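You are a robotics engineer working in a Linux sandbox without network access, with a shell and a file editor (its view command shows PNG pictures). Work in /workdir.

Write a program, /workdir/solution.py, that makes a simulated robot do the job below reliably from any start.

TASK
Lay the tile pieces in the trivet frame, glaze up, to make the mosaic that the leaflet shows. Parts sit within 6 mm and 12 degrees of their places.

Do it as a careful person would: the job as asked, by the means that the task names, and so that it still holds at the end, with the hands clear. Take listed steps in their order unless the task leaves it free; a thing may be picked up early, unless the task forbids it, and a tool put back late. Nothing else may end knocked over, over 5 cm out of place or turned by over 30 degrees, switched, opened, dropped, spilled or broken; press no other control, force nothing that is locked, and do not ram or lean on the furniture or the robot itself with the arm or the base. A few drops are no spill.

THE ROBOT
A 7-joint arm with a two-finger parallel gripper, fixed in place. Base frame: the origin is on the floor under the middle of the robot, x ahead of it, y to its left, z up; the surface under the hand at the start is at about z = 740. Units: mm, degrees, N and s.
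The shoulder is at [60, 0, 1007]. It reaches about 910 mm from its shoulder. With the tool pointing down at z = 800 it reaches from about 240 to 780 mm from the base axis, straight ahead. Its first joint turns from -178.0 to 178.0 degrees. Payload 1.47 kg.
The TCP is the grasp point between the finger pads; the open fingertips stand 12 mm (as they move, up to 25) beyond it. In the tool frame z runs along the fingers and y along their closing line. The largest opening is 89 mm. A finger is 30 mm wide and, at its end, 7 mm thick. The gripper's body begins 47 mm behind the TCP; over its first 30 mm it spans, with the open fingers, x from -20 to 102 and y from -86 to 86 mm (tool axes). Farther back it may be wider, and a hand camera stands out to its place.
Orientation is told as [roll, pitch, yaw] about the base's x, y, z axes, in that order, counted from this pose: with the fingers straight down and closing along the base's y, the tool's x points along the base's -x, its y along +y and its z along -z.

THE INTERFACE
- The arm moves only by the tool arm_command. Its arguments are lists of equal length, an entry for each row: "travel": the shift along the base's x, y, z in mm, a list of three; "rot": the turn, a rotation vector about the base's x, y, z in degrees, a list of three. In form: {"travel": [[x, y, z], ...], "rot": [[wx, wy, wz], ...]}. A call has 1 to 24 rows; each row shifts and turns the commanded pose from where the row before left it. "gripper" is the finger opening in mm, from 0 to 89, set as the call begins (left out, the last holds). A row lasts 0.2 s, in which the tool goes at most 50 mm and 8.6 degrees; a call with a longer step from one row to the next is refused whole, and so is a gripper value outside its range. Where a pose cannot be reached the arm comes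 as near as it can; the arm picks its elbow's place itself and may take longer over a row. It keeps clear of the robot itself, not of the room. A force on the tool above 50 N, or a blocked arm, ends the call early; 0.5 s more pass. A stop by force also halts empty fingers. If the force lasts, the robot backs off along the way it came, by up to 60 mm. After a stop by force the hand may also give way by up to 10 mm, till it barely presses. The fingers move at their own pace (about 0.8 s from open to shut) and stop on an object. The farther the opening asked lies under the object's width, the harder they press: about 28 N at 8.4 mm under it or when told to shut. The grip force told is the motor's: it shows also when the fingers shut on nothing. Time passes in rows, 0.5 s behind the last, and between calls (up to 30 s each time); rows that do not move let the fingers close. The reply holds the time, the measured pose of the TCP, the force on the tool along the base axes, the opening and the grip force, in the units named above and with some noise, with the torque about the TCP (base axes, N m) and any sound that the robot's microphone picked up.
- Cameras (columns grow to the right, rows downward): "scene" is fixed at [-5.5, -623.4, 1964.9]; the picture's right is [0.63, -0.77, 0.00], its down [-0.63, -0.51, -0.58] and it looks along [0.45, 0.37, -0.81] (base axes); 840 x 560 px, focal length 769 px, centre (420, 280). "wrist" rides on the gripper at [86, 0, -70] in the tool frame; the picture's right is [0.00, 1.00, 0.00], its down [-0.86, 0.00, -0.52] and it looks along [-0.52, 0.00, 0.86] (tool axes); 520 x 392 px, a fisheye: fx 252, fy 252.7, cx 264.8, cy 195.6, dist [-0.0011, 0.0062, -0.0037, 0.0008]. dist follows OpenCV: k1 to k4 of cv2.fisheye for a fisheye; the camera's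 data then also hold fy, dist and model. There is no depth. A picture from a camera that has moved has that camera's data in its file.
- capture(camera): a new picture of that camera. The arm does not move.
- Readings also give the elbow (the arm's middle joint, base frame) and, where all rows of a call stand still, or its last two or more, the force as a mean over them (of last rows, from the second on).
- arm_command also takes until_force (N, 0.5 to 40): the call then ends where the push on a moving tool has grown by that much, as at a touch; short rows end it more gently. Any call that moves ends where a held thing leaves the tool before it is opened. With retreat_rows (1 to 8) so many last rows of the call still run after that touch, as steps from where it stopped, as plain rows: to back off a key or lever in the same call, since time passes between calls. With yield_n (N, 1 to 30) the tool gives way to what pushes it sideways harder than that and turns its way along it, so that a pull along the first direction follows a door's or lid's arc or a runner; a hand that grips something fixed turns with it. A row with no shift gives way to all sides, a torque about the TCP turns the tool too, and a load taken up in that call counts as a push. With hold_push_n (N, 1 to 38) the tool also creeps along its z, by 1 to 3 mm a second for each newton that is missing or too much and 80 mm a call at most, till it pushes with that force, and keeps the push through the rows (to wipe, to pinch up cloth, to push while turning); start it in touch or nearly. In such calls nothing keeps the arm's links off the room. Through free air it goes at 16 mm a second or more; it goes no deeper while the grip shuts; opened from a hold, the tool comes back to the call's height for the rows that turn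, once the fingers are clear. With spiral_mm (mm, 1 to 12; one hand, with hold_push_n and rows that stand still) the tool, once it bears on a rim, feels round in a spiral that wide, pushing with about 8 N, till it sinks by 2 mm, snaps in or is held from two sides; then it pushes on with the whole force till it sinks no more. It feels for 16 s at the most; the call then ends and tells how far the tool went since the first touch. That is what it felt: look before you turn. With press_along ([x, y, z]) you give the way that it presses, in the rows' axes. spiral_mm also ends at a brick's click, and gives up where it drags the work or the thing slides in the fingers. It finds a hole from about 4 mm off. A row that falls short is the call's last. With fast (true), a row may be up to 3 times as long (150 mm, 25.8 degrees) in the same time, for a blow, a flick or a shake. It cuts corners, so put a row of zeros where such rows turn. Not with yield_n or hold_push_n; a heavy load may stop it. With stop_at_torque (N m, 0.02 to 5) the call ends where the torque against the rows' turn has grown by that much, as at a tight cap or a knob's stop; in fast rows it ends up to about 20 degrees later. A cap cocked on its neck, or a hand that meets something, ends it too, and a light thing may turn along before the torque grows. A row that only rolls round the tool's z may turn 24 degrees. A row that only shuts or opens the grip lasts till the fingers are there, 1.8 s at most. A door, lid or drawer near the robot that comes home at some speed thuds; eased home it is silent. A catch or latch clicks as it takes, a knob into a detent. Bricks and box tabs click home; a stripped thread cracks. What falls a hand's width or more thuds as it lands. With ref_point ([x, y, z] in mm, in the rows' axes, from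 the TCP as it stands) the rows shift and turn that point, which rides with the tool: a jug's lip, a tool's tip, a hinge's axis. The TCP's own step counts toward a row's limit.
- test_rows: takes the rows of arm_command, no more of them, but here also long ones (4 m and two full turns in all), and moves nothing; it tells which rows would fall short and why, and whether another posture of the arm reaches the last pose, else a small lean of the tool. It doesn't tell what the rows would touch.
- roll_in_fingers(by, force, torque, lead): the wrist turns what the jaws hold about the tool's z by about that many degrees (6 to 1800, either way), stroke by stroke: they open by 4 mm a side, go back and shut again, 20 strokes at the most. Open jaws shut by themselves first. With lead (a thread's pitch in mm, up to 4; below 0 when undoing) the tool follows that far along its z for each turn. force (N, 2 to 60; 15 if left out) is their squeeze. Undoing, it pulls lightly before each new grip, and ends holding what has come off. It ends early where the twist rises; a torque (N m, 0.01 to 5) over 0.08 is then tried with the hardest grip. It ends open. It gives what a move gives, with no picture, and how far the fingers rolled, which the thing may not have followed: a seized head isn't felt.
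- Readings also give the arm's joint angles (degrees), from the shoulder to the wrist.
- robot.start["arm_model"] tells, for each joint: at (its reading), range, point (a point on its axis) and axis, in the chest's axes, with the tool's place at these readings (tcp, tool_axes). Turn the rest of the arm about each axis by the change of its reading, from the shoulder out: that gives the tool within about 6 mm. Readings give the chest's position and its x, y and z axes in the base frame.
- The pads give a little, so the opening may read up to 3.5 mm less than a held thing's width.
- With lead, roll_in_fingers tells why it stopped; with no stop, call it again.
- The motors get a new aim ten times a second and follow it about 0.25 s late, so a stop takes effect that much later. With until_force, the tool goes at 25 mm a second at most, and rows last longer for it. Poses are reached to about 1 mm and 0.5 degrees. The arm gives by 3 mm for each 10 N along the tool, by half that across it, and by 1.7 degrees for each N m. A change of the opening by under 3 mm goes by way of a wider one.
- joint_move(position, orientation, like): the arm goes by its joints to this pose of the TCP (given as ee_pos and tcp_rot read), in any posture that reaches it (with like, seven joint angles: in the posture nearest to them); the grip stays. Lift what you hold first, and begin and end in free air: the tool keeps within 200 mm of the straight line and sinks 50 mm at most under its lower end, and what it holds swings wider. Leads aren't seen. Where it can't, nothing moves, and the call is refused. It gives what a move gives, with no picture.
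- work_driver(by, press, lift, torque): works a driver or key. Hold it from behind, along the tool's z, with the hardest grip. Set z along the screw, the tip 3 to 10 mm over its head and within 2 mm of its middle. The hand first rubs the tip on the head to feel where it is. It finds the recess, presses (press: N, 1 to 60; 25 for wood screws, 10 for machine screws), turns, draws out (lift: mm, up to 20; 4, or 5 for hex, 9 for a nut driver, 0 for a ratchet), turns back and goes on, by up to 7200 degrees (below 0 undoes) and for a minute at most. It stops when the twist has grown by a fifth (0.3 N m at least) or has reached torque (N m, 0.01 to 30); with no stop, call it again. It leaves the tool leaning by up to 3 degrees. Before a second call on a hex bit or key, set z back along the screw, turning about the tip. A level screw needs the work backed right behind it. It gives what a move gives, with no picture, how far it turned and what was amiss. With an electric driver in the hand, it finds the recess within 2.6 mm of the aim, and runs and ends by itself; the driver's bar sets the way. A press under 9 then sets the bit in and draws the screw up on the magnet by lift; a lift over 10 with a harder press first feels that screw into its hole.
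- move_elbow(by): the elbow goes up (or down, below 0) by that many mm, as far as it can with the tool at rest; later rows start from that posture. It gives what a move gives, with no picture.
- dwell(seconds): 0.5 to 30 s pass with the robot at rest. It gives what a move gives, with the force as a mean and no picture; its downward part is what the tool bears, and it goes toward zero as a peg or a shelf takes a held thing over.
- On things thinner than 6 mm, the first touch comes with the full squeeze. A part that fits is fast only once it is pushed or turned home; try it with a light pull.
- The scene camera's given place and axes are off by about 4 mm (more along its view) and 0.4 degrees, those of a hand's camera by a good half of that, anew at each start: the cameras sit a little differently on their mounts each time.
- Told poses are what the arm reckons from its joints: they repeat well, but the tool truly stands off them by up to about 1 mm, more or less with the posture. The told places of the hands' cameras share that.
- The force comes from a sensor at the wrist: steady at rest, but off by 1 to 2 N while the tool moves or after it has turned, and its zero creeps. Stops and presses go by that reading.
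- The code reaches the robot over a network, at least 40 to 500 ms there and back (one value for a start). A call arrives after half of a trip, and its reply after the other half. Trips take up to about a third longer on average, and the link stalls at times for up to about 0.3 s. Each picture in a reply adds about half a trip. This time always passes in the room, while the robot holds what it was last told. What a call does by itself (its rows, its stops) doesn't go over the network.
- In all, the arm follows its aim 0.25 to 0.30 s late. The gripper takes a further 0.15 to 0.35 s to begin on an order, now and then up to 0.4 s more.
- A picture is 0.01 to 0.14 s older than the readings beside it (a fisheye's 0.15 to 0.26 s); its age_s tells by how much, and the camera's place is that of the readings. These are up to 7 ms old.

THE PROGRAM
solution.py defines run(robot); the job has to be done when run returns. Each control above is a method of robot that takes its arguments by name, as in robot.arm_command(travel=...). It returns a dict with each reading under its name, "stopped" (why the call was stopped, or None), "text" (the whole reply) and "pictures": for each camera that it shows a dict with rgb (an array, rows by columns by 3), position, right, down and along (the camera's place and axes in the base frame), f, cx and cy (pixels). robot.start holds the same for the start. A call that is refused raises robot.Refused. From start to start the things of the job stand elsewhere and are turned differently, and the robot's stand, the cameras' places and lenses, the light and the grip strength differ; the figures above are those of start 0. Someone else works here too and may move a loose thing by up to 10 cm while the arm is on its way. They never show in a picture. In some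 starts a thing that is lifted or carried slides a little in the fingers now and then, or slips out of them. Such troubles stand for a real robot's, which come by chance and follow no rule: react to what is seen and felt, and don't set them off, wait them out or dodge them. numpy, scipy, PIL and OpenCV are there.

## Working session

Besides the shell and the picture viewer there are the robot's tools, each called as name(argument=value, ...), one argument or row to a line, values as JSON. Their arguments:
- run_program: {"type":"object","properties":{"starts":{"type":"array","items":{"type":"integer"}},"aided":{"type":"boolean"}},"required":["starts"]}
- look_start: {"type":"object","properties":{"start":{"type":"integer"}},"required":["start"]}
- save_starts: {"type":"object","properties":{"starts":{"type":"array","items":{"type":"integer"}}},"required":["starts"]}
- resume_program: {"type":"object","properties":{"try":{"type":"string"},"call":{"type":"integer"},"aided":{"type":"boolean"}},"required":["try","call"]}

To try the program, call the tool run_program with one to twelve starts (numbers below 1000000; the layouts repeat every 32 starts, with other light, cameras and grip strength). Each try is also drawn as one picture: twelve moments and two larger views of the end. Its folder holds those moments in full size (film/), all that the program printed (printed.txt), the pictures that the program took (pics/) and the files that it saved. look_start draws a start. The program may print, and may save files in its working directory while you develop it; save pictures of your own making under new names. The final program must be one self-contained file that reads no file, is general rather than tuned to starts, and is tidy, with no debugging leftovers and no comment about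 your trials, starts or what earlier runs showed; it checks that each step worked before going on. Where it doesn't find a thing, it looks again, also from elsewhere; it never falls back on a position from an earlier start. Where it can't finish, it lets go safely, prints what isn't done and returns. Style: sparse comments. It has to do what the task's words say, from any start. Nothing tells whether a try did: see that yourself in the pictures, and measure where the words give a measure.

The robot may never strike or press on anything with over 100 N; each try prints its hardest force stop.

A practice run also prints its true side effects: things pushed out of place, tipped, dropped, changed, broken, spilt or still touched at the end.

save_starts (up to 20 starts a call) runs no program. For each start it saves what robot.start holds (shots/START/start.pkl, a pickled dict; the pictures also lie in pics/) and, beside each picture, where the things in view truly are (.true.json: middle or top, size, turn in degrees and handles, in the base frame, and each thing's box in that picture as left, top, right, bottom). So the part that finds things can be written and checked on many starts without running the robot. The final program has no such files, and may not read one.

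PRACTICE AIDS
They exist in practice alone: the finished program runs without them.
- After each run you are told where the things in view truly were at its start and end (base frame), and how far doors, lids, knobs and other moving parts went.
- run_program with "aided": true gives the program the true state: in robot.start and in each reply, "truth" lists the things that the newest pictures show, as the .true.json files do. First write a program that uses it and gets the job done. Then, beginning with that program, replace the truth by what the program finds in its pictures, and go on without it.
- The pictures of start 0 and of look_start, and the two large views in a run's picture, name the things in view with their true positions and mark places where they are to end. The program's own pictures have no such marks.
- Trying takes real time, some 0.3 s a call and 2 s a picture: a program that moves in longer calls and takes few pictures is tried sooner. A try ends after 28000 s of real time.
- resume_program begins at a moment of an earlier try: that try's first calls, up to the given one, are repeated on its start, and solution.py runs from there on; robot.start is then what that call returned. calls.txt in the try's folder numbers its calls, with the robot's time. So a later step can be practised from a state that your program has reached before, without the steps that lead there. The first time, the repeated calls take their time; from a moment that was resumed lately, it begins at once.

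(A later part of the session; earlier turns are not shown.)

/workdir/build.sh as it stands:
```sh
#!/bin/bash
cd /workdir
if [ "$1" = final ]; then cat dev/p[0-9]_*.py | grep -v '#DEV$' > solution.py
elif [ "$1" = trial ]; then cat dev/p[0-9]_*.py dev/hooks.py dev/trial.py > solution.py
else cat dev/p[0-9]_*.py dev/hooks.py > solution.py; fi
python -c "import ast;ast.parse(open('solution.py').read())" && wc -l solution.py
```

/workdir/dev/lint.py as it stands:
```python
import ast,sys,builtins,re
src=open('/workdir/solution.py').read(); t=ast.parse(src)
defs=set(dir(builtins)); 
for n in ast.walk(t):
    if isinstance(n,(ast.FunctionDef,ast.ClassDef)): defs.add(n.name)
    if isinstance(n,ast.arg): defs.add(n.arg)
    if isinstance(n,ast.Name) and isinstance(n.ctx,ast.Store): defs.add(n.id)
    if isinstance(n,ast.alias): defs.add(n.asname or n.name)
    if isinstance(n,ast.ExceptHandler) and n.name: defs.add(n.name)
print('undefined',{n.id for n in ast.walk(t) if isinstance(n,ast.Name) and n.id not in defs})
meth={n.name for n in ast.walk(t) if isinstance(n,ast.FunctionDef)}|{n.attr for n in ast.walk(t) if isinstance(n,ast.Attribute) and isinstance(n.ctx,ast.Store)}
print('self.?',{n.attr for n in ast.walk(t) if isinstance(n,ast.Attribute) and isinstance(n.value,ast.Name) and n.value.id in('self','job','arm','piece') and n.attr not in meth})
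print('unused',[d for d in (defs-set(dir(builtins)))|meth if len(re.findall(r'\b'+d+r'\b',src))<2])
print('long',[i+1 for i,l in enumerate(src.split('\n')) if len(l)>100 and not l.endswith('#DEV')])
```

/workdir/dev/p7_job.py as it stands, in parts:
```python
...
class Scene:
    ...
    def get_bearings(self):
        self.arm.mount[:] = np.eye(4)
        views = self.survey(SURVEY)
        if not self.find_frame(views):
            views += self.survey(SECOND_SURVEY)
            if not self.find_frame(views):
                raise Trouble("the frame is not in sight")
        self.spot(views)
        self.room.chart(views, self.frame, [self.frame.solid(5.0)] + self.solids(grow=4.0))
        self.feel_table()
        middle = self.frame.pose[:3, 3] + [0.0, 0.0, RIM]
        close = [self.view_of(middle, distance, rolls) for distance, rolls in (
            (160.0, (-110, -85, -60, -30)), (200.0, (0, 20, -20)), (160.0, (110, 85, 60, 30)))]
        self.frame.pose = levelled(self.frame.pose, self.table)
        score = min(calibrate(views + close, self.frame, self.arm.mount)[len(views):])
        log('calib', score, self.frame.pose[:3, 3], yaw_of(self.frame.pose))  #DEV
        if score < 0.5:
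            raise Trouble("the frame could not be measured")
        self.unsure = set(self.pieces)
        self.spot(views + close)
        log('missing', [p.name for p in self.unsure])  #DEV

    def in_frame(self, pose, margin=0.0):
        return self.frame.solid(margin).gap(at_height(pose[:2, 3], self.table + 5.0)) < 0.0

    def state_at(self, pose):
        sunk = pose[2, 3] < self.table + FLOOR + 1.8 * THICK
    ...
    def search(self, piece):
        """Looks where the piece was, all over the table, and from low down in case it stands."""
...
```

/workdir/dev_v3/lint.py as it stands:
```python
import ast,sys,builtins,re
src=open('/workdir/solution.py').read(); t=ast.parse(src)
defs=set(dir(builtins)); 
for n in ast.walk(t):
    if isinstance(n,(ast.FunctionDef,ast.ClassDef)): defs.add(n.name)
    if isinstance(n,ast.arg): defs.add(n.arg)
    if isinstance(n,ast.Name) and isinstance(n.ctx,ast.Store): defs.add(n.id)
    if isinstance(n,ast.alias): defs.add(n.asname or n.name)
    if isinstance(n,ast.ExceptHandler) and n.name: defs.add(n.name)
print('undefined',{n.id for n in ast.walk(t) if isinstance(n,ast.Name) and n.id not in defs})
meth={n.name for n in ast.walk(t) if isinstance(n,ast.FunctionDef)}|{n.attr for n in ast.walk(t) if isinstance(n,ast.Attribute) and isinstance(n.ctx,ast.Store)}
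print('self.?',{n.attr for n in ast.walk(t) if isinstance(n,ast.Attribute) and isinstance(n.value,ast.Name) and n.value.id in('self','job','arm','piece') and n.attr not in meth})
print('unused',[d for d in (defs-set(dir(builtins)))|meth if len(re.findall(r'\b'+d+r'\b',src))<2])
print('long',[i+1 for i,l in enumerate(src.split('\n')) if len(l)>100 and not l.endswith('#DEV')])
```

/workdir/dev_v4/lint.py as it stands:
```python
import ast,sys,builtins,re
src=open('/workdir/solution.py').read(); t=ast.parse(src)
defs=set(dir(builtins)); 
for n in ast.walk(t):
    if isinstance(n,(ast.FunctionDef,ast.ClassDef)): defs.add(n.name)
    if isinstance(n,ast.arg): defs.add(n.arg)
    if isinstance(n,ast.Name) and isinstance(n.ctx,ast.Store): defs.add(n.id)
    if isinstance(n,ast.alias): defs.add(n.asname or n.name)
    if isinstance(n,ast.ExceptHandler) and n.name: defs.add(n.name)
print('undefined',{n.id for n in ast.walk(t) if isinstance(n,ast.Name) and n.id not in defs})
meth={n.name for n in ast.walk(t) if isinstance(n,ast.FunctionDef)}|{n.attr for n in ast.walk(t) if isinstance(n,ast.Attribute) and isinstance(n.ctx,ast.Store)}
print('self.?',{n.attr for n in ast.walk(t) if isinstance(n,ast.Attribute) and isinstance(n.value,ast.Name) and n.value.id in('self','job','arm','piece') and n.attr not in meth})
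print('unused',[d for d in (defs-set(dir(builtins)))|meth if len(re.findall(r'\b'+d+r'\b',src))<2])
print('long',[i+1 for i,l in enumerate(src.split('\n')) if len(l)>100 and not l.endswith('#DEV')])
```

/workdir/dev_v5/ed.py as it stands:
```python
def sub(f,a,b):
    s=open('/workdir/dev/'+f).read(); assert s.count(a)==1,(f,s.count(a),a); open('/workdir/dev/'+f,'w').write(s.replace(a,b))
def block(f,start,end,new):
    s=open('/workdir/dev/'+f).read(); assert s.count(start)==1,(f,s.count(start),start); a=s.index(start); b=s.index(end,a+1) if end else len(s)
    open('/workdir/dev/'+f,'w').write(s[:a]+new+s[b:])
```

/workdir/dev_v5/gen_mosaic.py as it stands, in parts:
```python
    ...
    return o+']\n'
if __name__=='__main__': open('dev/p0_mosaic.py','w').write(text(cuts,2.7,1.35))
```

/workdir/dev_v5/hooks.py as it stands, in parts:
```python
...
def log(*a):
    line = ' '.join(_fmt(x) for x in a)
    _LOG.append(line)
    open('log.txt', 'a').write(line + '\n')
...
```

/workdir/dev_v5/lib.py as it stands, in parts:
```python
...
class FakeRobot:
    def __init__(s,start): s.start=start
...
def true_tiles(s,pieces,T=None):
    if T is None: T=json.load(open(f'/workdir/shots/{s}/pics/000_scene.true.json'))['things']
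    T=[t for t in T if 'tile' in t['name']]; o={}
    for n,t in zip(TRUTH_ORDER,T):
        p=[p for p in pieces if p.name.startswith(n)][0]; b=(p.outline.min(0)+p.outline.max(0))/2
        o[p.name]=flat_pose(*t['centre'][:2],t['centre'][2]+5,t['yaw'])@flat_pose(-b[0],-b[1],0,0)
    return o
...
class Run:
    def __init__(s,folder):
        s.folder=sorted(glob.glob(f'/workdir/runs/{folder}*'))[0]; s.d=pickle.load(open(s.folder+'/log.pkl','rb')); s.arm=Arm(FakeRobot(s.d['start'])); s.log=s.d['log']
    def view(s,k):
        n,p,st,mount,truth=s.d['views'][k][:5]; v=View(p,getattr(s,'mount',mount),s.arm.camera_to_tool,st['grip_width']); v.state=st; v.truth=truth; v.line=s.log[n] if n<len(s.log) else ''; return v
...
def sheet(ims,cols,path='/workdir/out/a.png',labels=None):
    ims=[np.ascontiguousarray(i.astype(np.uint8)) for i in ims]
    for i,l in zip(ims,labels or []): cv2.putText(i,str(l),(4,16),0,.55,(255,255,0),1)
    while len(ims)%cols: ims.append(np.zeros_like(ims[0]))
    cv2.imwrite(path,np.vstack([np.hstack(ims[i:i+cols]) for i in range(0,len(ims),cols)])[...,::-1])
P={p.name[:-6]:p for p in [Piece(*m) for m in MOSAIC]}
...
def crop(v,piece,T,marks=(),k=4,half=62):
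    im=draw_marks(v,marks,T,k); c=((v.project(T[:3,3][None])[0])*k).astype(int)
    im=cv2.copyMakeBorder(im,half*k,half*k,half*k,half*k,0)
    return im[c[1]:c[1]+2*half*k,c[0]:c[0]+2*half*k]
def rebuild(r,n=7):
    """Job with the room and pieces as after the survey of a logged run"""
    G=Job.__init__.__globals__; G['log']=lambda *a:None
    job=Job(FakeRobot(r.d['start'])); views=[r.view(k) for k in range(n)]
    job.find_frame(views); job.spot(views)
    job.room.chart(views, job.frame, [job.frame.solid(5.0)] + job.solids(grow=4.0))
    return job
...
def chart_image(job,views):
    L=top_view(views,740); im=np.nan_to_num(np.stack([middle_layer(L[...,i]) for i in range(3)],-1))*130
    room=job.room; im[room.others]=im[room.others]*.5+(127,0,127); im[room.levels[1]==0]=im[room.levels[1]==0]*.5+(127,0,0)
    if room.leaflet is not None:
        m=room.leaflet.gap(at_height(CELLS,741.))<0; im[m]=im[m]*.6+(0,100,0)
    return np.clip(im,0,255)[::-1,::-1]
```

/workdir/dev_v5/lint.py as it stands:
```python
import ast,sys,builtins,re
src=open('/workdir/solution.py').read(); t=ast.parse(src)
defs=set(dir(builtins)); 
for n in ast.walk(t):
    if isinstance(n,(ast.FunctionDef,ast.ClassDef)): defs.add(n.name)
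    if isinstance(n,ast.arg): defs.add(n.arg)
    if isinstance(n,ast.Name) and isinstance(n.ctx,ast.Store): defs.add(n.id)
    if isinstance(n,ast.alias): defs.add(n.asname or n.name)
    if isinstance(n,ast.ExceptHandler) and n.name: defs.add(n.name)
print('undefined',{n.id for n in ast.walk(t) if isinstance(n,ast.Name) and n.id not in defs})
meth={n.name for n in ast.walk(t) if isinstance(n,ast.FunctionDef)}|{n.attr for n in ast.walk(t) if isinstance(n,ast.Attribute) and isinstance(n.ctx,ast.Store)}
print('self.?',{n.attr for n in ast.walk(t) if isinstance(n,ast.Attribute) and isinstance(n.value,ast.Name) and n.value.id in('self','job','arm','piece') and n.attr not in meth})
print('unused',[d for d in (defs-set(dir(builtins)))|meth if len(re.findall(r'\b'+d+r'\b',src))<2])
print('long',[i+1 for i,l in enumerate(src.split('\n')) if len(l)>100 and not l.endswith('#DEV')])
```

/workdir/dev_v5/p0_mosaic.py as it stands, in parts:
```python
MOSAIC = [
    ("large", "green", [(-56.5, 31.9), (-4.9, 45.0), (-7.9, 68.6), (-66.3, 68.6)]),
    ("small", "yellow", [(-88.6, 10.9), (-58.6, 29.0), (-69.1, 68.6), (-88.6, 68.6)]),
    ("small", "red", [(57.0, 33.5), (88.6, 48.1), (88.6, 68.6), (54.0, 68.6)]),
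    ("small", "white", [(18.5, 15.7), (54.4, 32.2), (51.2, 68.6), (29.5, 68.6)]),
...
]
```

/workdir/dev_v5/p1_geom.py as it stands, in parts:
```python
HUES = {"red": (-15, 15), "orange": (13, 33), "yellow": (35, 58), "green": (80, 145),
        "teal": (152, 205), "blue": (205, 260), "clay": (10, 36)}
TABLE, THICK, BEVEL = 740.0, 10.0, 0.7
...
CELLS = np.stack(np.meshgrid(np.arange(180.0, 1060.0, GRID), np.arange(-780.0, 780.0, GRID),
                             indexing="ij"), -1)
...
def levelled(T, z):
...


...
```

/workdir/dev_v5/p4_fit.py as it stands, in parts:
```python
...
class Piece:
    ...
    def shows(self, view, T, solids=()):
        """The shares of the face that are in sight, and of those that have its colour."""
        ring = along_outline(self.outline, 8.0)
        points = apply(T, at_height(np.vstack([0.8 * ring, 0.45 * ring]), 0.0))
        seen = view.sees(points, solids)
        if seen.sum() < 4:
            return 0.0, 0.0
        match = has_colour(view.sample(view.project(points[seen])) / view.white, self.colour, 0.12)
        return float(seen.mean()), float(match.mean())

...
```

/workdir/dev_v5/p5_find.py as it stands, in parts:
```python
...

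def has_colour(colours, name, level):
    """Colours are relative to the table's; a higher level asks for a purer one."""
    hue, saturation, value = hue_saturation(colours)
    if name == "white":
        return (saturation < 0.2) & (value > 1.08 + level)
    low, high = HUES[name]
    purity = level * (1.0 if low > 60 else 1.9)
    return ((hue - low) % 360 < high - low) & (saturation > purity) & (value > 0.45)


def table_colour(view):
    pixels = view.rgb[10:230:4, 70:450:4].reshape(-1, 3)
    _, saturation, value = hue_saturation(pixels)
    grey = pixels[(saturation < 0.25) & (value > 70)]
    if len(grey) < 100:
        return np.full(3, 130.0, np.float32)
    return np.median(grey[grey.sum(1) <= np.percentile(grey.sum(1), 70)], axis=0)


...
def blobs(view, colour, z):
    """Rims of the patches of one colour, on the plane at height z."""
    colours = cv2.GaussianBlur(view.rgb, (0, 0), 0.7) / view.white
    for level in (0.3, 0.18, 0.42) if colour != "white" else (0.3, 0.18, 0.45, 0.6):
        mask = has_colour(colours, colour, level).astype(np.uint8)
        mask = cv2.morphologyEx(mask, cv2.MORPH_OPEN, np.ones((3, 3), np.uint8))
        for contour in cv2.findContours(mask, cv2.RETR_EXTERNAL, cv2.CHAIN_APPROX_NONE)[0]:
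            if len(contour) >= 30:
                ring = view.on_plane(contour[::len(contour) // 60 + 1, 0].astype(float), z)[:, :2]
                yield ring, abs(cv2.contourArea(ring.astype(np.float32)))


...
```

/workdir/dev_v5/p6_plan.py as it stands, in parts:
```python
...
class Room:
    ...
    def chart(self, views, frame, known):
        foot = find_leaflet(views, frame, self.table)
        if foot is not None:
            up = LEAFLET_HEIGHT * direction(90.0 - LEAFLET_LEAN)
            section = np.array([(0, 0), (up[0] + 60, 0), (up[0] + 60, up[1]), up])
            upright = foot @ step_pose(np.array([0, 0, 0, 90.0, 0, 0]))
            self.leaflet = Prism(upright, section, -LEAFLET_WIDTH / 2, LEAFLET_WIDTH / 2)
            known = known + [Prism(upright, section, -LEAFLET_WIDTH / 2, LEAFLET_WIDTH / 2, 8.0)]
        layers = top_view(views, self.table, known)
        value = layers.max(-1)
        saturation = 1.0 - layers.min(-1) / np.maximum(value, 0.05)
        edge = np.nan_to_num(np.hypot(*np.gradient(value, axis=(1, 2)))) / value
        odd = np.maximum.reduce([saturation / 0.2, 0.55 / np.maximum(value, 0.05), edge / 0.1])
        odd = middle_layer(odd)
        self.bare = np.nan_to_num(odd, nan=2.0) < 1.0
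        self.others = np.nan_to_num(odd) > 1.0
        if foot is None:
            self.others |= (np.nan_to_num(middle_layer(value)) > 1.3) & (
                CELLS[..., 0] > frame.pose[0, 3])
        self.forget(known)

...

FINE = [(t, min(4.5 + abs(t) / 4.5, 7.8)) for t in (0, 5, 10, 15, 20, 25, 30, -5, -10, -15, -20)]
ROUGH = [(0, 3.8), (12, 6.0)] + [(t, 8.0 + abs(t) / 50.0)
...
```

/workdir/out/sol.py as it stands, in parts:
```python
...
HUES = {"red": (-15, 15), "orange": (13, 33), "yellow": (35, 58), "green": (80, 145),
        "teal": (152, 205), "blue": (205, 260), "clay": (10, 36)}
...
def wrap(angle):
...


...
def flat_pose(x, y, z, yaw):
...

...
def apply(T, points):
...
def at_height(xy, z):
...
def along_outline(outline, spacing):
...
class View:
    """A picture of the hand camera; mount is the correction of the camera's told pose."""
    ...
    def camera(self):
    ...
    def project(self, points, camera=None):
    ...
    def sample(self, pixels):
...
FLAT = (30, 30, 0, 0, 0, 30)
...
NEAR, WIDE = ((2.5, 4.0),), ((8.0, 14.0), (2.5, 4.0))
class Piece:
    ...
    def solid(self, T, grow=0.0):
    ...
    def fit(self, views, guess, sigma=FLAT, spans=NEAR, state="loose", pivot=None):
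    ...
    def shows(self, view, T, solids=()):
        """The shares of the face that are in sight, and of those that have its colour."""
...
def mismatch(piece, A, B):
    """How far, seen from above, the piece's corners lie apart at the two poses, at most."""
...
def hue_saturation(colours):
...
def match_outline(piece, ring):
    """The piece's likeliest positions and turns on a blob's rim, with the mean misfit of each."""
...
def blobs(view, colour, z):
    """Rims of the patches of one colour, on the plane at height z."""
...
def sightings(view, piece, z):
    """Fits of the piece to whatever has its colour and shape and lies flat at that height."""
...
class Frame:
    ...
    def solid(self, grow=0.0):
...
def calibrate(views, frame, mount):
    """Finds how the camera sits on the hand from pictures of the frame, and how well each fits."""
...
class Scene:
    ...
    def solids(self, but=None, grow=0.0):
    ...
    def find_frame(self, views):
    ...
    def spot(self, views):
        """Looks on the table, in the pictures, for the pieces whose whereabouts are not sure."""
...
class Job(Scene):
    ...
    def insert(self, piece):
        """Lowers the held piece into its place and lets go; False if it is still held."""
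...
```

```bash
cd /workdir && head -20 runs/022_start32/log.txt | cut -c1-160; cat > /tmp/v.py <<'E'
import sys,time; sys.path.insert(0,'/workdir/dev')
from lib import *
np.set_printoptions(precision=1,suppress=True,linewidth=200)
r=Run('022_start32'); job=rebuild(r); room=job.room
print([p.name for p in job.unsure])
views=[r.view(k) for k in range(10)]
a=chart_image(job,views[:7])
job.frame.pose=r.d['frame']; job.unsure=set(job.pieces); job.spot(views); print([p.name for p in job.unsure])
b=chart_image(job,views[:7])
im=np.hstack([a[:,100:440],b[:,100:440]]); sheet([cv2.resize(im,None,fx=2,fy=2,interpolation=cv2.INTER_NEAREST)],1)
E
python /tmp/v.py
```

```text
    #view 0
    #view 1
    #view 2
    #view 3
    #view 4
    #view 5
    #view 6
  find [226 28] [[678.75 -95.12] [700.23 -115.63]]
touch 739.64 [0.00 0.00 0.50]
    #view 7
    #view 8
    #view 9
calib 0.75 [674.58 -90.70 739.64] -90.03
missing [large yellow piece]
large green piece 53.70
  gaps []
    #view 10
  hover [648.13 -356.90 767.25 17.17 0.00] 56.37 True 0.12 fit 0.98 True [0.38 0.21]
  there [0.14 1.01 0.05 -0.27 -0.20]
  grip 0.03 24.60 [0.24 1.01 0.55 -0.27 -0.20] [0.20 0.20 0.50]
['large yellow piece']
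['large yellow piece']
```

View /workdir/out/a.png

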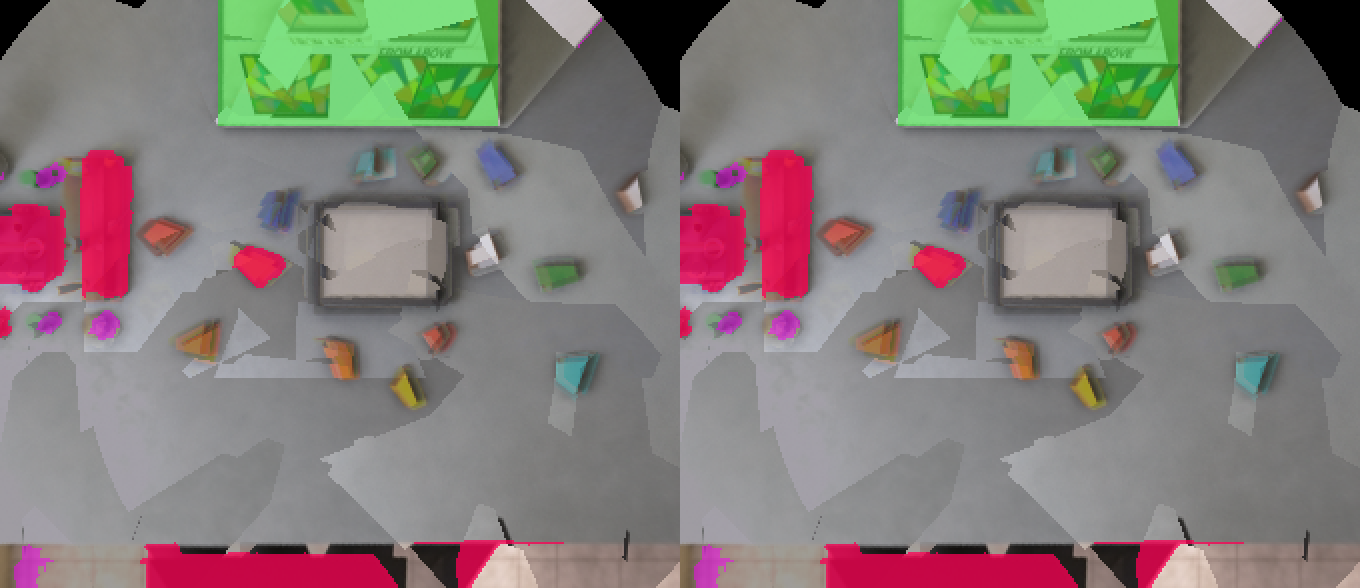

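```bash
cd /workdir && grep -h missing runs/02[0-2]_*/log.txt runs/015_*/log.txt | sort | uniq -c; cat > /tmp/v.py <<'E'
import sys,time; sys.path.insert(0,'/workdir/dev')
from lib import *
np.set_printoptions(precision=1,suppress=True,linewidth=200)
r=Run('022_start32'); p=P['large yellow']
b=(p.outline.min(0)+p.outline.max(0))/2
T=flat_pose(657,96,750,-35)@flat_pose(-b[0],-b[1],0,0)
ims=[];lab=[]
for k in range(10):
    v=r.view(k)
    if p.shows(v,T)[0]<.5: continue
    c=v.sample(v.project(T[:3,3][None]))/v.white
    f=p.fit([v],T,FLAT,WIDE)
    bl=[(round(a/p.area,2),round(match_outline(p,ring)[0][0],1)) for ring,a in blobs(v,'yellow',750.) if np.linalg.norm(ring.mean(0)-T[:2,3])<25]
    print(k,np.round(p.shows(v,T),2),hue_saturation(c).ravel().round(2).tolist(),round(f.score,2),f.good,bl,[round(g.score,2) for g in sightings(v,p,750.)])
    ims.append(crop(v,p,f.pose,f.marks,k=4,half=40)); lab.append(k)
sheet(ims,4,labels=lab)
E
python /tmp/v.py
```

```text
     26 missing []
      1 missing [large yellow piece]
0 [1. 1.] [53.720001220703125, 0.7200000286102295, 1.7799999713897705] 1.0 True [(0.87, np.float64(1.7)), (1.24, np.float64(3.0))] []
2 [1.  0.2] [58.38999938964844, 0.47999998927116394, 1.5299999713897705] 0.85 True [(0.25, np.float64(7.0))] []
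4 [1. 1.] [50.2599983215332, 0.33000001311302185, 1.2300000190734863] 0.94 True [(0.42, np.float64(5.6))] []
5 [0.8 0.9] [57.2599983215332, 0.6899999976158142, 1.25] 1.0 True [(0.77, np.float64(2.5)), (0.98, np.float64(2.4))] []
6 [1.  0.3] [58.66999816894531, 0.7599999904632568, 1.4600000381469727] 1.0 True [(0.12, np.float64(7.5)), (0.26, np.float64(5.4))] []
8 [1. 0.] [249.77999877929688, 0.03999999910593033, 1.6699999570846558] 0.72 True [] []
```

View /workdir/out/a.png

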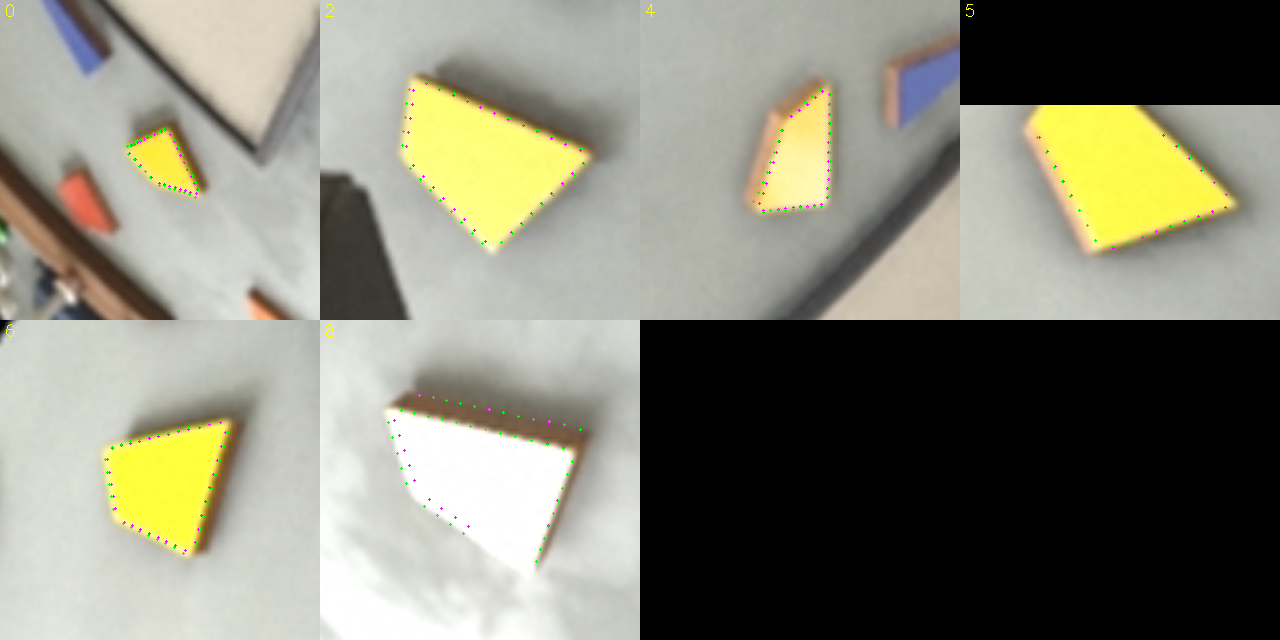

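```bash
cd /workdir && nproc; cat > /tmp/w.py <<'E'
import sys,time; sys.path.insert(0,'/workdir/dev')
from lib import *
from multiprocessing import Pool
import os
def one(folder):
    r=Run(folder); s=int(folder.split('start')[1])%32
    tt=true_tiles(s,list(P.values())); out=[]; clip=[]
    for k in range(10):
        v=r.view(k); clip.append(v.white)
        for p in P.values():
            T=tt[p.name]
            off=T[:3,3]-v.camera[:3,3]
            if p.shows(v,T)[0]<.99 or np.linalg.norm(off[:2])>-1.0*off[2]: continue
            if not p.fit([v],T).good: continue
            pts=apply(T,at_height(0.4*along_outline(p.outline,8.),0.))
            c=np.median(v.sample(v.project(pts))/v.white,axis=0)
            out.append((p.colour,*hue_saturation(c[None]).ravel()))
    return folder,out,np.mean(clip,0)
if __name__=='__main__':
    folders=[os.path.basename(os.path.dirname(f)) for f in sorted(glob.glob('/workdir/runs/01[3-5]_*/log.pkl')+glob.glob('/workdir/runs/02[02]_*/log.pkl'))]
    res=Pool(4).map(one,folders)
    for f,o,w in res:
        d={c:np.median([x[1] if c!='red' else wrap(x[1]) for x in o if x[0]==c and x[2]>.25] or [np.nan]) for c in HUES if c!='clay'}
        print(f,w.round(),{c:round(float(h)) for c,h in d.items() if h==h},'white',np.round(np.median([x[2:] for x in o if x[0]=='white'],axis=0),2))
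    A=[x for f,o,w in res for x in o]
    for c in list(HUES)[:-1]+['white']:
        a=np.array([x[1:] for x in A if x[0]==c]); h=a[a[:,1]>.25,0]; h=wrap(h) if c=='red' else h
        print(c,HUES.get(c),len(a),'hue',np.percentile(h,[0,2,50,98,100]).round() if len(h) else '','sat',np.percentile(a[:,1],[2,10,50,98]).round(2),'val',np.percentile(a[:,2],[0,2,50,98]).round(2))
E
python /tmp/w.py
```

```text
2
014_start2 [131. 135. 128.] {'red': 5, 'orange': 23, 'yellow': 44, 'green': 116, 'teal': 180, 'blue': 230} white [0.06 1.69]
014_start3 [114. 120. 120.] {'red': 5, 'orange': 22, 'yellow': 46, 'green': 108, 'teal': 183, 'blue': 230} white [0.08 1.85]
014_start4 [124. 126. 122.] {'red': 5, 'orange': 23, 'yellow': 45, 'green': 107, 'teal': 182, 'blue': 228} white [0.07 1.95]
014_start5 [123. 122. 113.] {'red': 7, 'orange': 23, 'yellow': 47, 'green': 114, 'teal': 182, 'blue': 231} white [0.06 1.76]
015_start10 [133. 133. 133.] {'red': 6, 'orange': 25, 'yellow': 48, 'green': 111, 'teal': 183, 'blue': 227} white [0.09 1.81]
015_start12 [122. 123. 116.] {'red': 7, 'orange': 23, 'yellow': 44, 'green': 114, 'teal': 182, 'blue': 229} white [0.07 1.75]
015_start15 [144. 143. 136.] {'red': 8, 'orange': 23, 'yellow': 47, 'green': 115, 'teal': 181, 'blue': 229} white [0.06 1.77]
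015_start16 [126. 135. 132.] {'red': 7, 'orange': 23, 'yellow': 46, 'green': 108, 'teal': 183, 'blue': 229} white [0.08 1.9 ]
015_start17 [133. 137. 138.] {'red': 6, 'orange': 25, 'yellow': 46, 'green': 111, 'teal': 183, 'blue': 228} white [0.08 1.71]
015_start18 [127. 126. 120.] {'red': 7, 'orange': 23, 'yellow': 46, 'green': 113, 'teal': 182, 'blue': 229} white [0.08 1.73]
015_start19 [110. 112. 107.] {'red': 5, 'orange': 23, 'yellow': 45, 'green': 118, 'teal': 183, 'blue': 227} white [0.08 1.75]
020_start10 [134. 133. 133.] {'red': 6, 'orange': 25, 'yellow': 46, 'green': 112, 'teal': 183, 'blue': 227} white [0.09 1.82]
020_start11 [131. 138. 136.] {'red': 5, 'orange': 24, 'yellow': 44, 'green': 107, 'teal': 183, 'blue': 228} white [0.05 1.74]
020_start13 [123. 128. 128.] {'red': 6, 'orange': 23, 'yellow': 44, 'green': 107, 'teal': 182, 'blue': 229} white [0.09 1.78]
020_start16 [127. 136. 133.] {'red': 7, 'orange': 23, 'yellow': 46, 'green': 108, 'teal': 183, 'blue': 229} white [0.1  1.74]
020_start5 [123. 122. 113.] {'red': 7, 'orange': 24, 'yellow': 47, 'green': 114, 'teal': 183, 'blue': 231} white [0.06 1.76]
020_start9 [123. 134. 136.] {'red': 5, 'orange': 24, 'yellow': 44, 'green': 113, 'teal': 181, 'blue': 229} white [0.08 1.73]
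022_start32 [168. 170. 163.] {'red': 7, 'orange': 29, 'yellow': 58, 'green': 107, 'teal': 182, 'blue': 228} white [0.03 1.6 ]
022_start33 [129. 140. 140.] {'red': 6, 'orange': 24, 'yellow': 45, 'green': 117, 'teal': 183, 'blue': 228} white [0.07 1.67]
022_start35 [130. 130. 124.] {'red': 6, 'orange': 22, 'yellow': 47, 'green': 107, 'teal': 183, 'blue': 229} white [0.07 1.83]
022_start36 [127. 131. 128.] {'red': 5, 'orange': 24, 'yellow': 46, 'green': 107, 'teal': 182, 'blue': 229} white [0.07 1.85]
022_start38 [146. 148. 143.] {'red': 5, 'orange': 24, 'yellow': 47, 'green': 119, 'teal': 182, 'blue': 230} white [0.06 1.71]
022_start39 [144. 151. 150.] {'red': 6, 'orange': 23, 'yellow': 44, 'green': 108, 'teal': 182, 'blue': 228} white [0.08 1.81]
022_start40 [128. 134. 130.] {'red': 5, 'orange': 23, 'yellow': 45, 'green': 111, 'teal': 182, 'blue': 229} white [0.09 1.8 ]
022_start44 [126. 130. 129.] {'red': 7, 'orange': 23, 'yellow': 45, 'green': 113, 'teal': 182, 'blue': 229} white [0.07 1.8 ]
022_start46 [142. 144. 133.] {'red': 6, 'orange': 24, 'yellow': 47, 'green': 107, 'teal': 183, 'blue': 229} white [0.06 1.81]
022_start47 [141. 134. 121.] {'red': 8, 'orange': 23, 'yellow': 46, 'green': 113, 'teal': 183, 'blue': 230} white [0.05 1.83]
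022_start49 [132. 132. 127.] {'red': 7, 'orange': 23, 'yellow': 46, 'green': 109, 'teal': 182, 'blue': 228} white [0.08 1.7 ]
022_start51 [141. 146. 143.] {'red': 5, 'orange': 24, 'yellow': 45, 'green': 119, 'teal': 183, 'blue': 227} white [0.08 1.71]
red (-15, 15) 128 hue [-5.  2.  6. 11. 12.] sat [0.06 0.49 0.64 0.72] val [1.11 1.17 1.4  1.9 ]
orange (13, 33) 140 hue [17. 18. 23. 28. 31.] sat [0.04 0.17 0.71 0.83] val [1.23 1.36 1.62 2.  ]
yellow (35, 58) 129 hue [42. 42. 46. 53. 58.] sat [0.21 0.6  0.75 0.84] val [1.26 1.44 1.7  1.94]
green (80, 145) 119 hue [100. 101. 112. 121. 123.] sat [0.18 0.25 0.39 0.46] val [0.79 0.83 0.98 1.34]
teal (152, 205) 115 hue [178. 179. 183. 188. 193.] sat [0.05 0.34 0.48 0.63] val [0.96 1.02 1.19 1.96]
blue (205, 260) 108 hue [226. 226. 229. 232. 232.] sat [0.39 0.43 0.5  0.6 ] val [1.05 1.06 1.21 1.39]
white None 105 hue  sat [0.03 0.04 0.07 0.1 ] val [1.5  1.52 1.75 2.01]
```

```bash
cd /workdir && python - <<'E'
import sys; sys.path.insert(0,'/workdir/dev')
from ed import *
sub('p0_mosaic.py','"orange": (13, 33), "yellow": (35, 58), "green": (80, 145),','"orange": (13, 39), "yellow": (36, 72), "green": (80, 145),') if '"orange": (13, 33)' in open('/workdir/dev/p0_mosaic.py').read() else sub('p1_geom.py','"orange": (13, 33), "yellow": (35, 58), "green": (80, 145),','"orange": (13, 39), "yellow": (36, 72), "green": (80, 145),')
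sub('p1_geom.py','"clay": (10, 36)','"clay": (10, 40)')
sub('p6_plan.py','''        value = layers.max(-1)
        saturation = 1.0 - layers.min(-1) / np.maximum(value, 0.05)
        edge = np.nan_to_num(np.hypot(*np.gradient(value, axis=(1, 2)))) / value
        odd = np.maximum.reduce([saturation / 0.2, 0.55 / np.maximum(value, 0.05), edge / 0.1])
''','''        value = np.maximum(layers.max(-1), 0.05)
        saturation = 1.0 - layers.min(-1) / value
        edge = np.nan_to_num(np.hypot(*np.gradient(value, axis=(1, 2)))) / value
        odd = np.maximum.reduce([saturation / 0.2, 0.55 / value, edge / 0.1])
''')
sub('p6_plan.py','min(4.5 + abs(t) / 4.5, 7.8)','min(5.4 + abs(t) / 5.5, 7.8)')
E
cat > /tmp/x.py <<'E'
import sys,time; sys.path.insert(0,'/workdir/dev')
from lib import *
from multiprocessing import Pool
import os
cv2.setNumThreads(1)
G=Job.__init__.__globals__; G['log']=lambda *a:None
def one(arg):
    folder,level,cast=arg
    r=Run(folder); s=int(folder.split('start')[1])%32
    w=np.mean([r.view(k).white for k in range(7)])
    job=Job(FakeRobot(r.d['start'])); views=[]
    for k in range(10):
        n,p,st,mount,truth=r.d['views'][k][:5]
        p=dict(p,rgb=np.clip(np.asarray(p['rgb'])*(level/w if level else 1)*np.array(cast),0,255).astype(np.uint8))
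        views.append(View(p,job.arm.mount,job.arm.camera_to_tool,st['grip_width']))
    if not job.find_frame(views[:7]): return f'{folder} {level} NO FRAME'
    job.spot(views[:7]); m1=len(job.unsure)
    job.room.chart(views[:7], job.frame, [job.frame.solid(5.0)] + job.solids(grow=4.0))
    job.room.table=r.d['table']; job.frame.pose=levelled(job.frame.pose,job.table)
    sc=min(calibrate(views,job.frame,job.arm.mount)[7:])
    job.unsure=set(job.pieces); job.spot(views)
    tt=true_tiles(s,job.pieces)
    bad=[p.name for p in job.pieces if p.pose is not None and mismatch(p,p.pose,tt[p.name])>6]
    near=(np.abs(CELLS[...,0]-600)<260)&(np.abs(CELLS[...,1])<330)
    return f'{folder} {level} {cast} calib {sc:.2f} leaflet {job.room.leaflet is not None} others {int((job.room.others&near).sum())} bare {job.room.bare[near].mean():.2f} m1 {m1} missing {[p.name for p in job.unsure]} bad {bad}'
if __name__=='__main__':
    folders=['022_start32','022_start33','022_start35','022_start38','022_start47','022_start51','020_start11','020_start13']
    for l in Pool(2).imap(one,[(f,lv,c) for lv,c in ((0,(1,1,1)),(175,(1,1,1)),(195,(1,1,1)),(180,(1.06,1,.92)),(180,(.93,1,1.07)),(85,(1,1,1))) for f in folders]): print(l,flush=True)
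E
time python /tmp/x.py
```

```text
022_start32 0 (1, 1, 1) calib 0.75 leaflet True others 1181 bare 0.79 m1 0 missing [] bad []
022_start33 0 (1, 1, 1) calib 0.76 leaflet True others 0 bare 0.75 m1 0 missing [] bad []
022_start35 0 (1, 1, 1) calib 0.77 leaflet True others 0 bare 0.76 m1 0 missing [] bad []
022_start38 0 (1, 1, 1) calib 0.78 leaflet True others 15 bare 0.81 m1 0 missing [] bad []
022_start47 0 (1, 1, 1) calib 0.76 leaflet True others 0 bare 0.74 m1 0 missing [] bad []
022_start51 0 (1, 1, 1) calib 0.86 leaflet True others 0 bare 0.81 m1 0 missing [] bad []
020_start11 0 (1, 1, 1) calib 0.77 leaflet True others 0 bare 0.74 m1 0 missing [] bad []
020_start13 0 (1, 1, 1) calib 0.77 leaflet True others 0 bare 0.78 m1 0 missing [] bad []
022_start32 175 (1, 1, 1) calib 0.75 leaflet True others 1177 bare 0.79 m1 0 missing [] bad []
022_start33 175 (1, 1, 1) calib 0.77 leaflet True others 0 bare 0.75 m1 0 missing [] bad []
022_start35 175 (1, 1, 1) calib 0.77 leaflet True others 0 bare 0.76 m1 0 missing [] bad []
022_start38 175 (1, 1, 1) calib 0.78 leaflet True others 15 bare 0.81 m1 0 missing [] bad []
022_start47 175 (1, 1, 1) calib 0.76 leaflet True others 0 bare 0.74 m1 0 missing [] bad []
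022_start51 175 (1, 1, 1) calib 0.86 leaflet True others 0 bare 0.81 m1 0 missing [] bad []
020_start11 175 (1, 1, 1) calib 0.77 leaflet True others 0 bare 0.74 m1 0 missing [] bad []
020_start13 175 (1, 1, 1) calib 0.77 leaflet True others 0 bare 0.78 m1 0 missing [] bad []
022_start32 195 (1, 1, 1) calib 0.75 leaflet True others 1210 bare 0.79 m1 1 missing [] bad []
022_start33 195 (1, 1, 1) calib 0.77 leaflet True others 0 bare 0.75 m1 0 missing [] bad []
022_start35 195 (1, 1, 1) calib 0.77 leaflet True others 30 bare 0.76 m1 1 missing ['large orange piece'] bad []
022_start38 195 (1, 1, 1) calib 0.78 leaflet True others 15 bare 0.81 m1 1 missing [] bad []
022_start47 195 (1, 1, 1) calib 0.76 leaflet True others 682 bare 0.74 m1 2 missing ['large red piece', 'small orange piece', 'large orange piece'] bad []
022_start51 195 (1, 1, 1) calib 0.86 leaflet True others 0 bare 0.81 m1 1 missing [] bad []
020_start11 195 (1, 1, 1) calib 0.77 leaflet True others 0 bare 0.74 m1 0 missing ['large orange piece'] bad []
020_start13 195 (1, 1, 1) calib 0.77 leaflet True others 81 bare 0.78 m1 2 missing ['large orange piece', 'large white piece'] bad []
022_start32 180 (1.06, 1, 0.92) calib 0.75 leaflet True others 1180 bare 0.79 m1 0 missing [] bad []
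022_start33 180 (1.06, 1, 0.92) calib 0.76 leaflet True others 0 bare 0.75 m1 0 missing [] bad []
022_start35 180 (1.06, 1, 0.92) calib 0.77 leaflet True others 34 bare 0.76 m1 1 missing ['large orange piece'] bad []
022_start38 180 (1.06, 1, 0.92) calib 0.78 leaflet True others 15 bare 0.81 m1 0 missing [] bad []
022_start47 180 (1.06, 1, 0.92) calib 0.76 leaflet False others 2004 bare 0.75 m1 1 missing ['large orange piece'] bad ['large orange piece']
022_start51 180 (1.06, 1, 0.92) calib 0.86 leaflet True others 0 bare 0.81 m1 0 missing [] bad []
020_start11 180 (1.06, 1, 0.92) calib 0.77 leaflet True others 0 bare 0.74 m1 0 missing [] bad []
020_start13 180 (1.06, 1, 0.92) calib 0.77 leaflet True others 0 bare 0.78 m1 0 missing ['small orange piece'] bad []
022_start32 180 (0.93, 1, 1.07) calib 0.75 leaflet True others 1183 bare 0.79 m1 0 missing [] bad []
022_start33 180 (0.93, 1, 1.07) calib 0.76 leaflet True others 0 bare 0.75 m1 0 missing [] bad []
022_start35 180 (0.93, 1, 1.07) calib 0.77 leaflet True others 0 bare 0.76 m1 0 missing [] bad []
022_start38 180 (0.93, 1, 1.07) calib 0.78 leaflet True others 15 bare 0.81 m1 0 missing [] bad []
022_start47 180 (0.93, 1, 1.07) calib 0.76 leaflet True others 0 bare 0.74 m1 0 missing [] bad []
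022_start51 180 (0.93, 1, 1.07) calib 0.86 leaflet True others 0 bare 0.81 m1 0 missing [] bad []
020_start11 180 (0.93, 1, 1.07) calib 0.77 leaflet True others 0 bare 0.74 m1 0 missing [] bad []
020_start13 180 (0.93, 1, 1.07) calib 0.77 leaflet True others 0 bare 0.78 m1 0 missing [] bad []
022_start32 85 (1, 1, 1) calib 0.75 leaflet True others 1209 bare 0.79 m1 0 missing [] bad []
022_start33 85 (1, 1, 1) calib 0.76 leaflet True others 0 bare 0.75 m1 0 missing [] bad []
022_start35 85 (1, 1, 1) calib 0.77 leaflet True others 0 bare 0.76 m1 0 missing [] bad []
022_start38 85 (1, 1, 1) calib 0.78 leaflet True others 15 bare 0.80 m1 0 missing [] bad []
022_start47 85 (1, 1, 1) calib 0.76 leaflet True others 0 bare 0.74 m1 0 missing [] bad []
022_start51 85 (1, 1, 1) calib 0.86 leaflet True others 0 bare 0.81 m1 0 missing [] bad []
020_start11 85 (1, 1, 1) calib 0.77 leaflet True others 0 bare 0.74 m1 0 missing [] bad []
020_start13 85 (1, 1, 1) calib 0.77 leaflet True others 0 bare 0.78 m1 0 missing [] bad []
real	5m3.505s
user	9m57.446s
sys	0m1.376s
```

```bash
cd /workdir && grep -n 'has_colour' dev/p*.py && python - <<'E'
import sys; sys.path.insert(0,'/workdir/dev')
from ed import *
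sub('p1_geom.py','"orange": (13, 39), "yellow": (36, 72), "green": (80, 145),','"orange": (13, 34), "yellow": (35, 62), "green": (80, 145),')
sub('p1_geom.py','"clay": (10, 40)','"clay": (10, 36)')
block('p5_find.py','def has_colour(','def table_colour','''def has_colour(rgb, white, name, level):
    """Colours are taken relative to the table's white; a higher level asks for a purer one."""
    hue, saturation, value = hue_saturation(rgb / white)
    if name == "white":
        return (saturation < 0.2) & (value > 1.08 + level)
    low, high = HUES[name]
    high = high + 16.0 * (rgb[..., 0] > 244.0)  # overexposed reds turn yellowish
    purity = level * (1.0 if low > 60 else 1.9)
    return ((hue - low) % 360 < high - low) & (saturation > purity) & (value > 0.45)


''')
sub('p5_find.py','''    colours = cv2.GaussianBlur(view.rgb, (0, 0), 0.7) / view.white
''','''    rgb = cv2.GaussianBlur(view.rgb, (0, 0), 0.7)
''')
sub('p5_find.py','has_colour(colours, colour, level)','has_colour(rgb, view.white, colour, level)')
sub('p4_fit.py','has_colour(view.sample(view.project(points[seen])) / view.white, self.colour, 0.12)','has_colour(view.sample(view.project(points[seen])), view.white, self.colour, 0.12)')
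sub('p7_job.py','''        log('missing', [p.name for p in self.unsure])  #DEV
''','''        log('missing', [p.name for p in self.unsure])  #DEV
        for piece in self.pieces:
            if piece in self.unsure:
                with suppress(Trouble):
                    self.search(piece)
''')
E
sed -i 's/for lv,c in (.*) for f in folders/for lv,c in ((0,(1,1,1)),(195,(1,1,1)),(180,(1.04,1,.95))) for f in folders/' /tmp/x.py; time python /tmp/x.py
```

```text
dev/p4_fit.py:227:        match = has_colour(view.sample(view.project(points[seen])) / view.white, self.colour, 0.12)
dev/p5_find.py:8:def has_colour(colours, name, level):
dev/p5_find.py:44:        mask = has_colour(colours, colour, level).astype(np.uint8)
022_start32 0 (1, 1, 1) calib 0.75 leaflet True others 1181 bare 0.79 m1 0 missing [] bad []
022_start33 0 (1, 1, 1) calib 0.76 leaflet True others 0 bare 0.75 m1 0 missing [] bad []
022_start35 0 (1, 1, 1) calib 0.77 leaflet True others 0 bare 0.76 m1 0 missing [] bad []
022_start38 0 (1, 1, 1) calib 0.78 leaflet True others 15 bare 0.81 m1 0 missing [] bad []
022_start47 0 (1, 1, 1) calib 0.76 leaflet True others 0 bare 0.74 m1 0 missing [] bad []
022_start51 0 (1, 1, 1) calib 0.86 leaflet True others 0 bare 0.81 m1 0 missing [] bad []
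020_start11 0 (1, 1, 1) calib 0.77 leaflet True others 0 bare 0.74 m1 0 missing [] bad []
020_start13 0 (1, 1, 1) calib 0.77 leaflet True others 0 bare 0.78 m1 0 missing [] bad []
022_start32 195 (1, 1, 1) calib 0.75 leaflet True others 1210 bare 0.79 m1 1 missing [] bad []
022_start33 195 (1, 1, 1) calib 0.77 leaflet True others 0 bare 0.75 m1 0 missing [] bad []
022_start35 195 (1, 1, 1) calib 0.77 leaflet True others 24 bare 0.76 m1 0 missing [] bad []
022_start38 195 (1, 1, 1) calib 0.78 leaflet True others 15 bare 0.81 m1 1 missing [] bad []
022_start47 195 (1, 1, 1) calib 0.76 leaflet True others 350 bare 0.74 m1 2 missing ['small orange piece', 'large orange piece'] bad []
022_start51 195 (1, 1, 1) calib 0.86 leaflet True others 0 bare 0.81 m1 1 missing [] bad []
020_start11 195 (1, 1, 1) calib 0.77 leaflet True others 0 bare 0.74 m1 0 missing [] bad []
020_start13 195 (1, 1, 1) calib 0.77 leaflet True others 77 bare 0.78 m1 1 missing ['large white piece'] bad []
022_start32 180 (1.04, 1, 0.95) calib 0.75 leaflet True others 1174 bare 0.79 m1 1 missing [] bad []
022_start33 180 (1.04, 1, 0.95) calib 0.76 leaflet True others 0 bare 0.75 m1 0 missing [] bad []
022_start35 180 (1.04, 1, 0.95) calib 0.77 leaflet True others 28 bare 0.76 m1 0 missing [] bad []
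022_start38 180 (1.04, 1, 0.95) calib 0.78 leaflet True others 15 bare 0.81 m1 0 missing [] bad []
022_start47 180 (1.04, 1, 0.95) calib 0.76 leaflet True others 0 bare 0.74 m1 0 missing ['small orange piece'] bad ['large orange piece']
022_start51 180 (1.04, 1, 0.95) calib 0.86 leaflet True others 0 bare 0.81 m1 0 missing [] bad []
020_start11 180 (1.04, 1, 0.95) calib 0.77 leaflet True others 0 bare 0.74 m1 0 missing [] bad []
020_start13 180 (1.04, 1, 0.95) calib 0.77 leaflet True others 0 bare 0.78 m1 1 missing ['small orange piece'] bad []
real	2m54.004s
user	5m42.868s
sys	0m0.991s
```

```bash
cd /workdir && cp dev/trial.py dev/trial_edge.py && cat > dev/trial.py <<'E'


_View = View.__init__
_GAIN = []
def _bright(self, picture, *a):
    _View(self, picture, *a)
    if not _GAIN: _GAIN.append(190.0 / self.white.mean()); log('TRIAL gain', _GAIN[0])
    _View(self, dict(picture, rgb=np.clip(np.asarray(picture['rgb']) * _GAIN[0], 0, 255)), *a)
View.__init__ = _bright
def trial(job): pass
E
./build.sh trial; python dev/lint.py
```

```text
1978 solution.py
undefined set()
self.? set()
unused ['_look']
long [1966, 1968]
```

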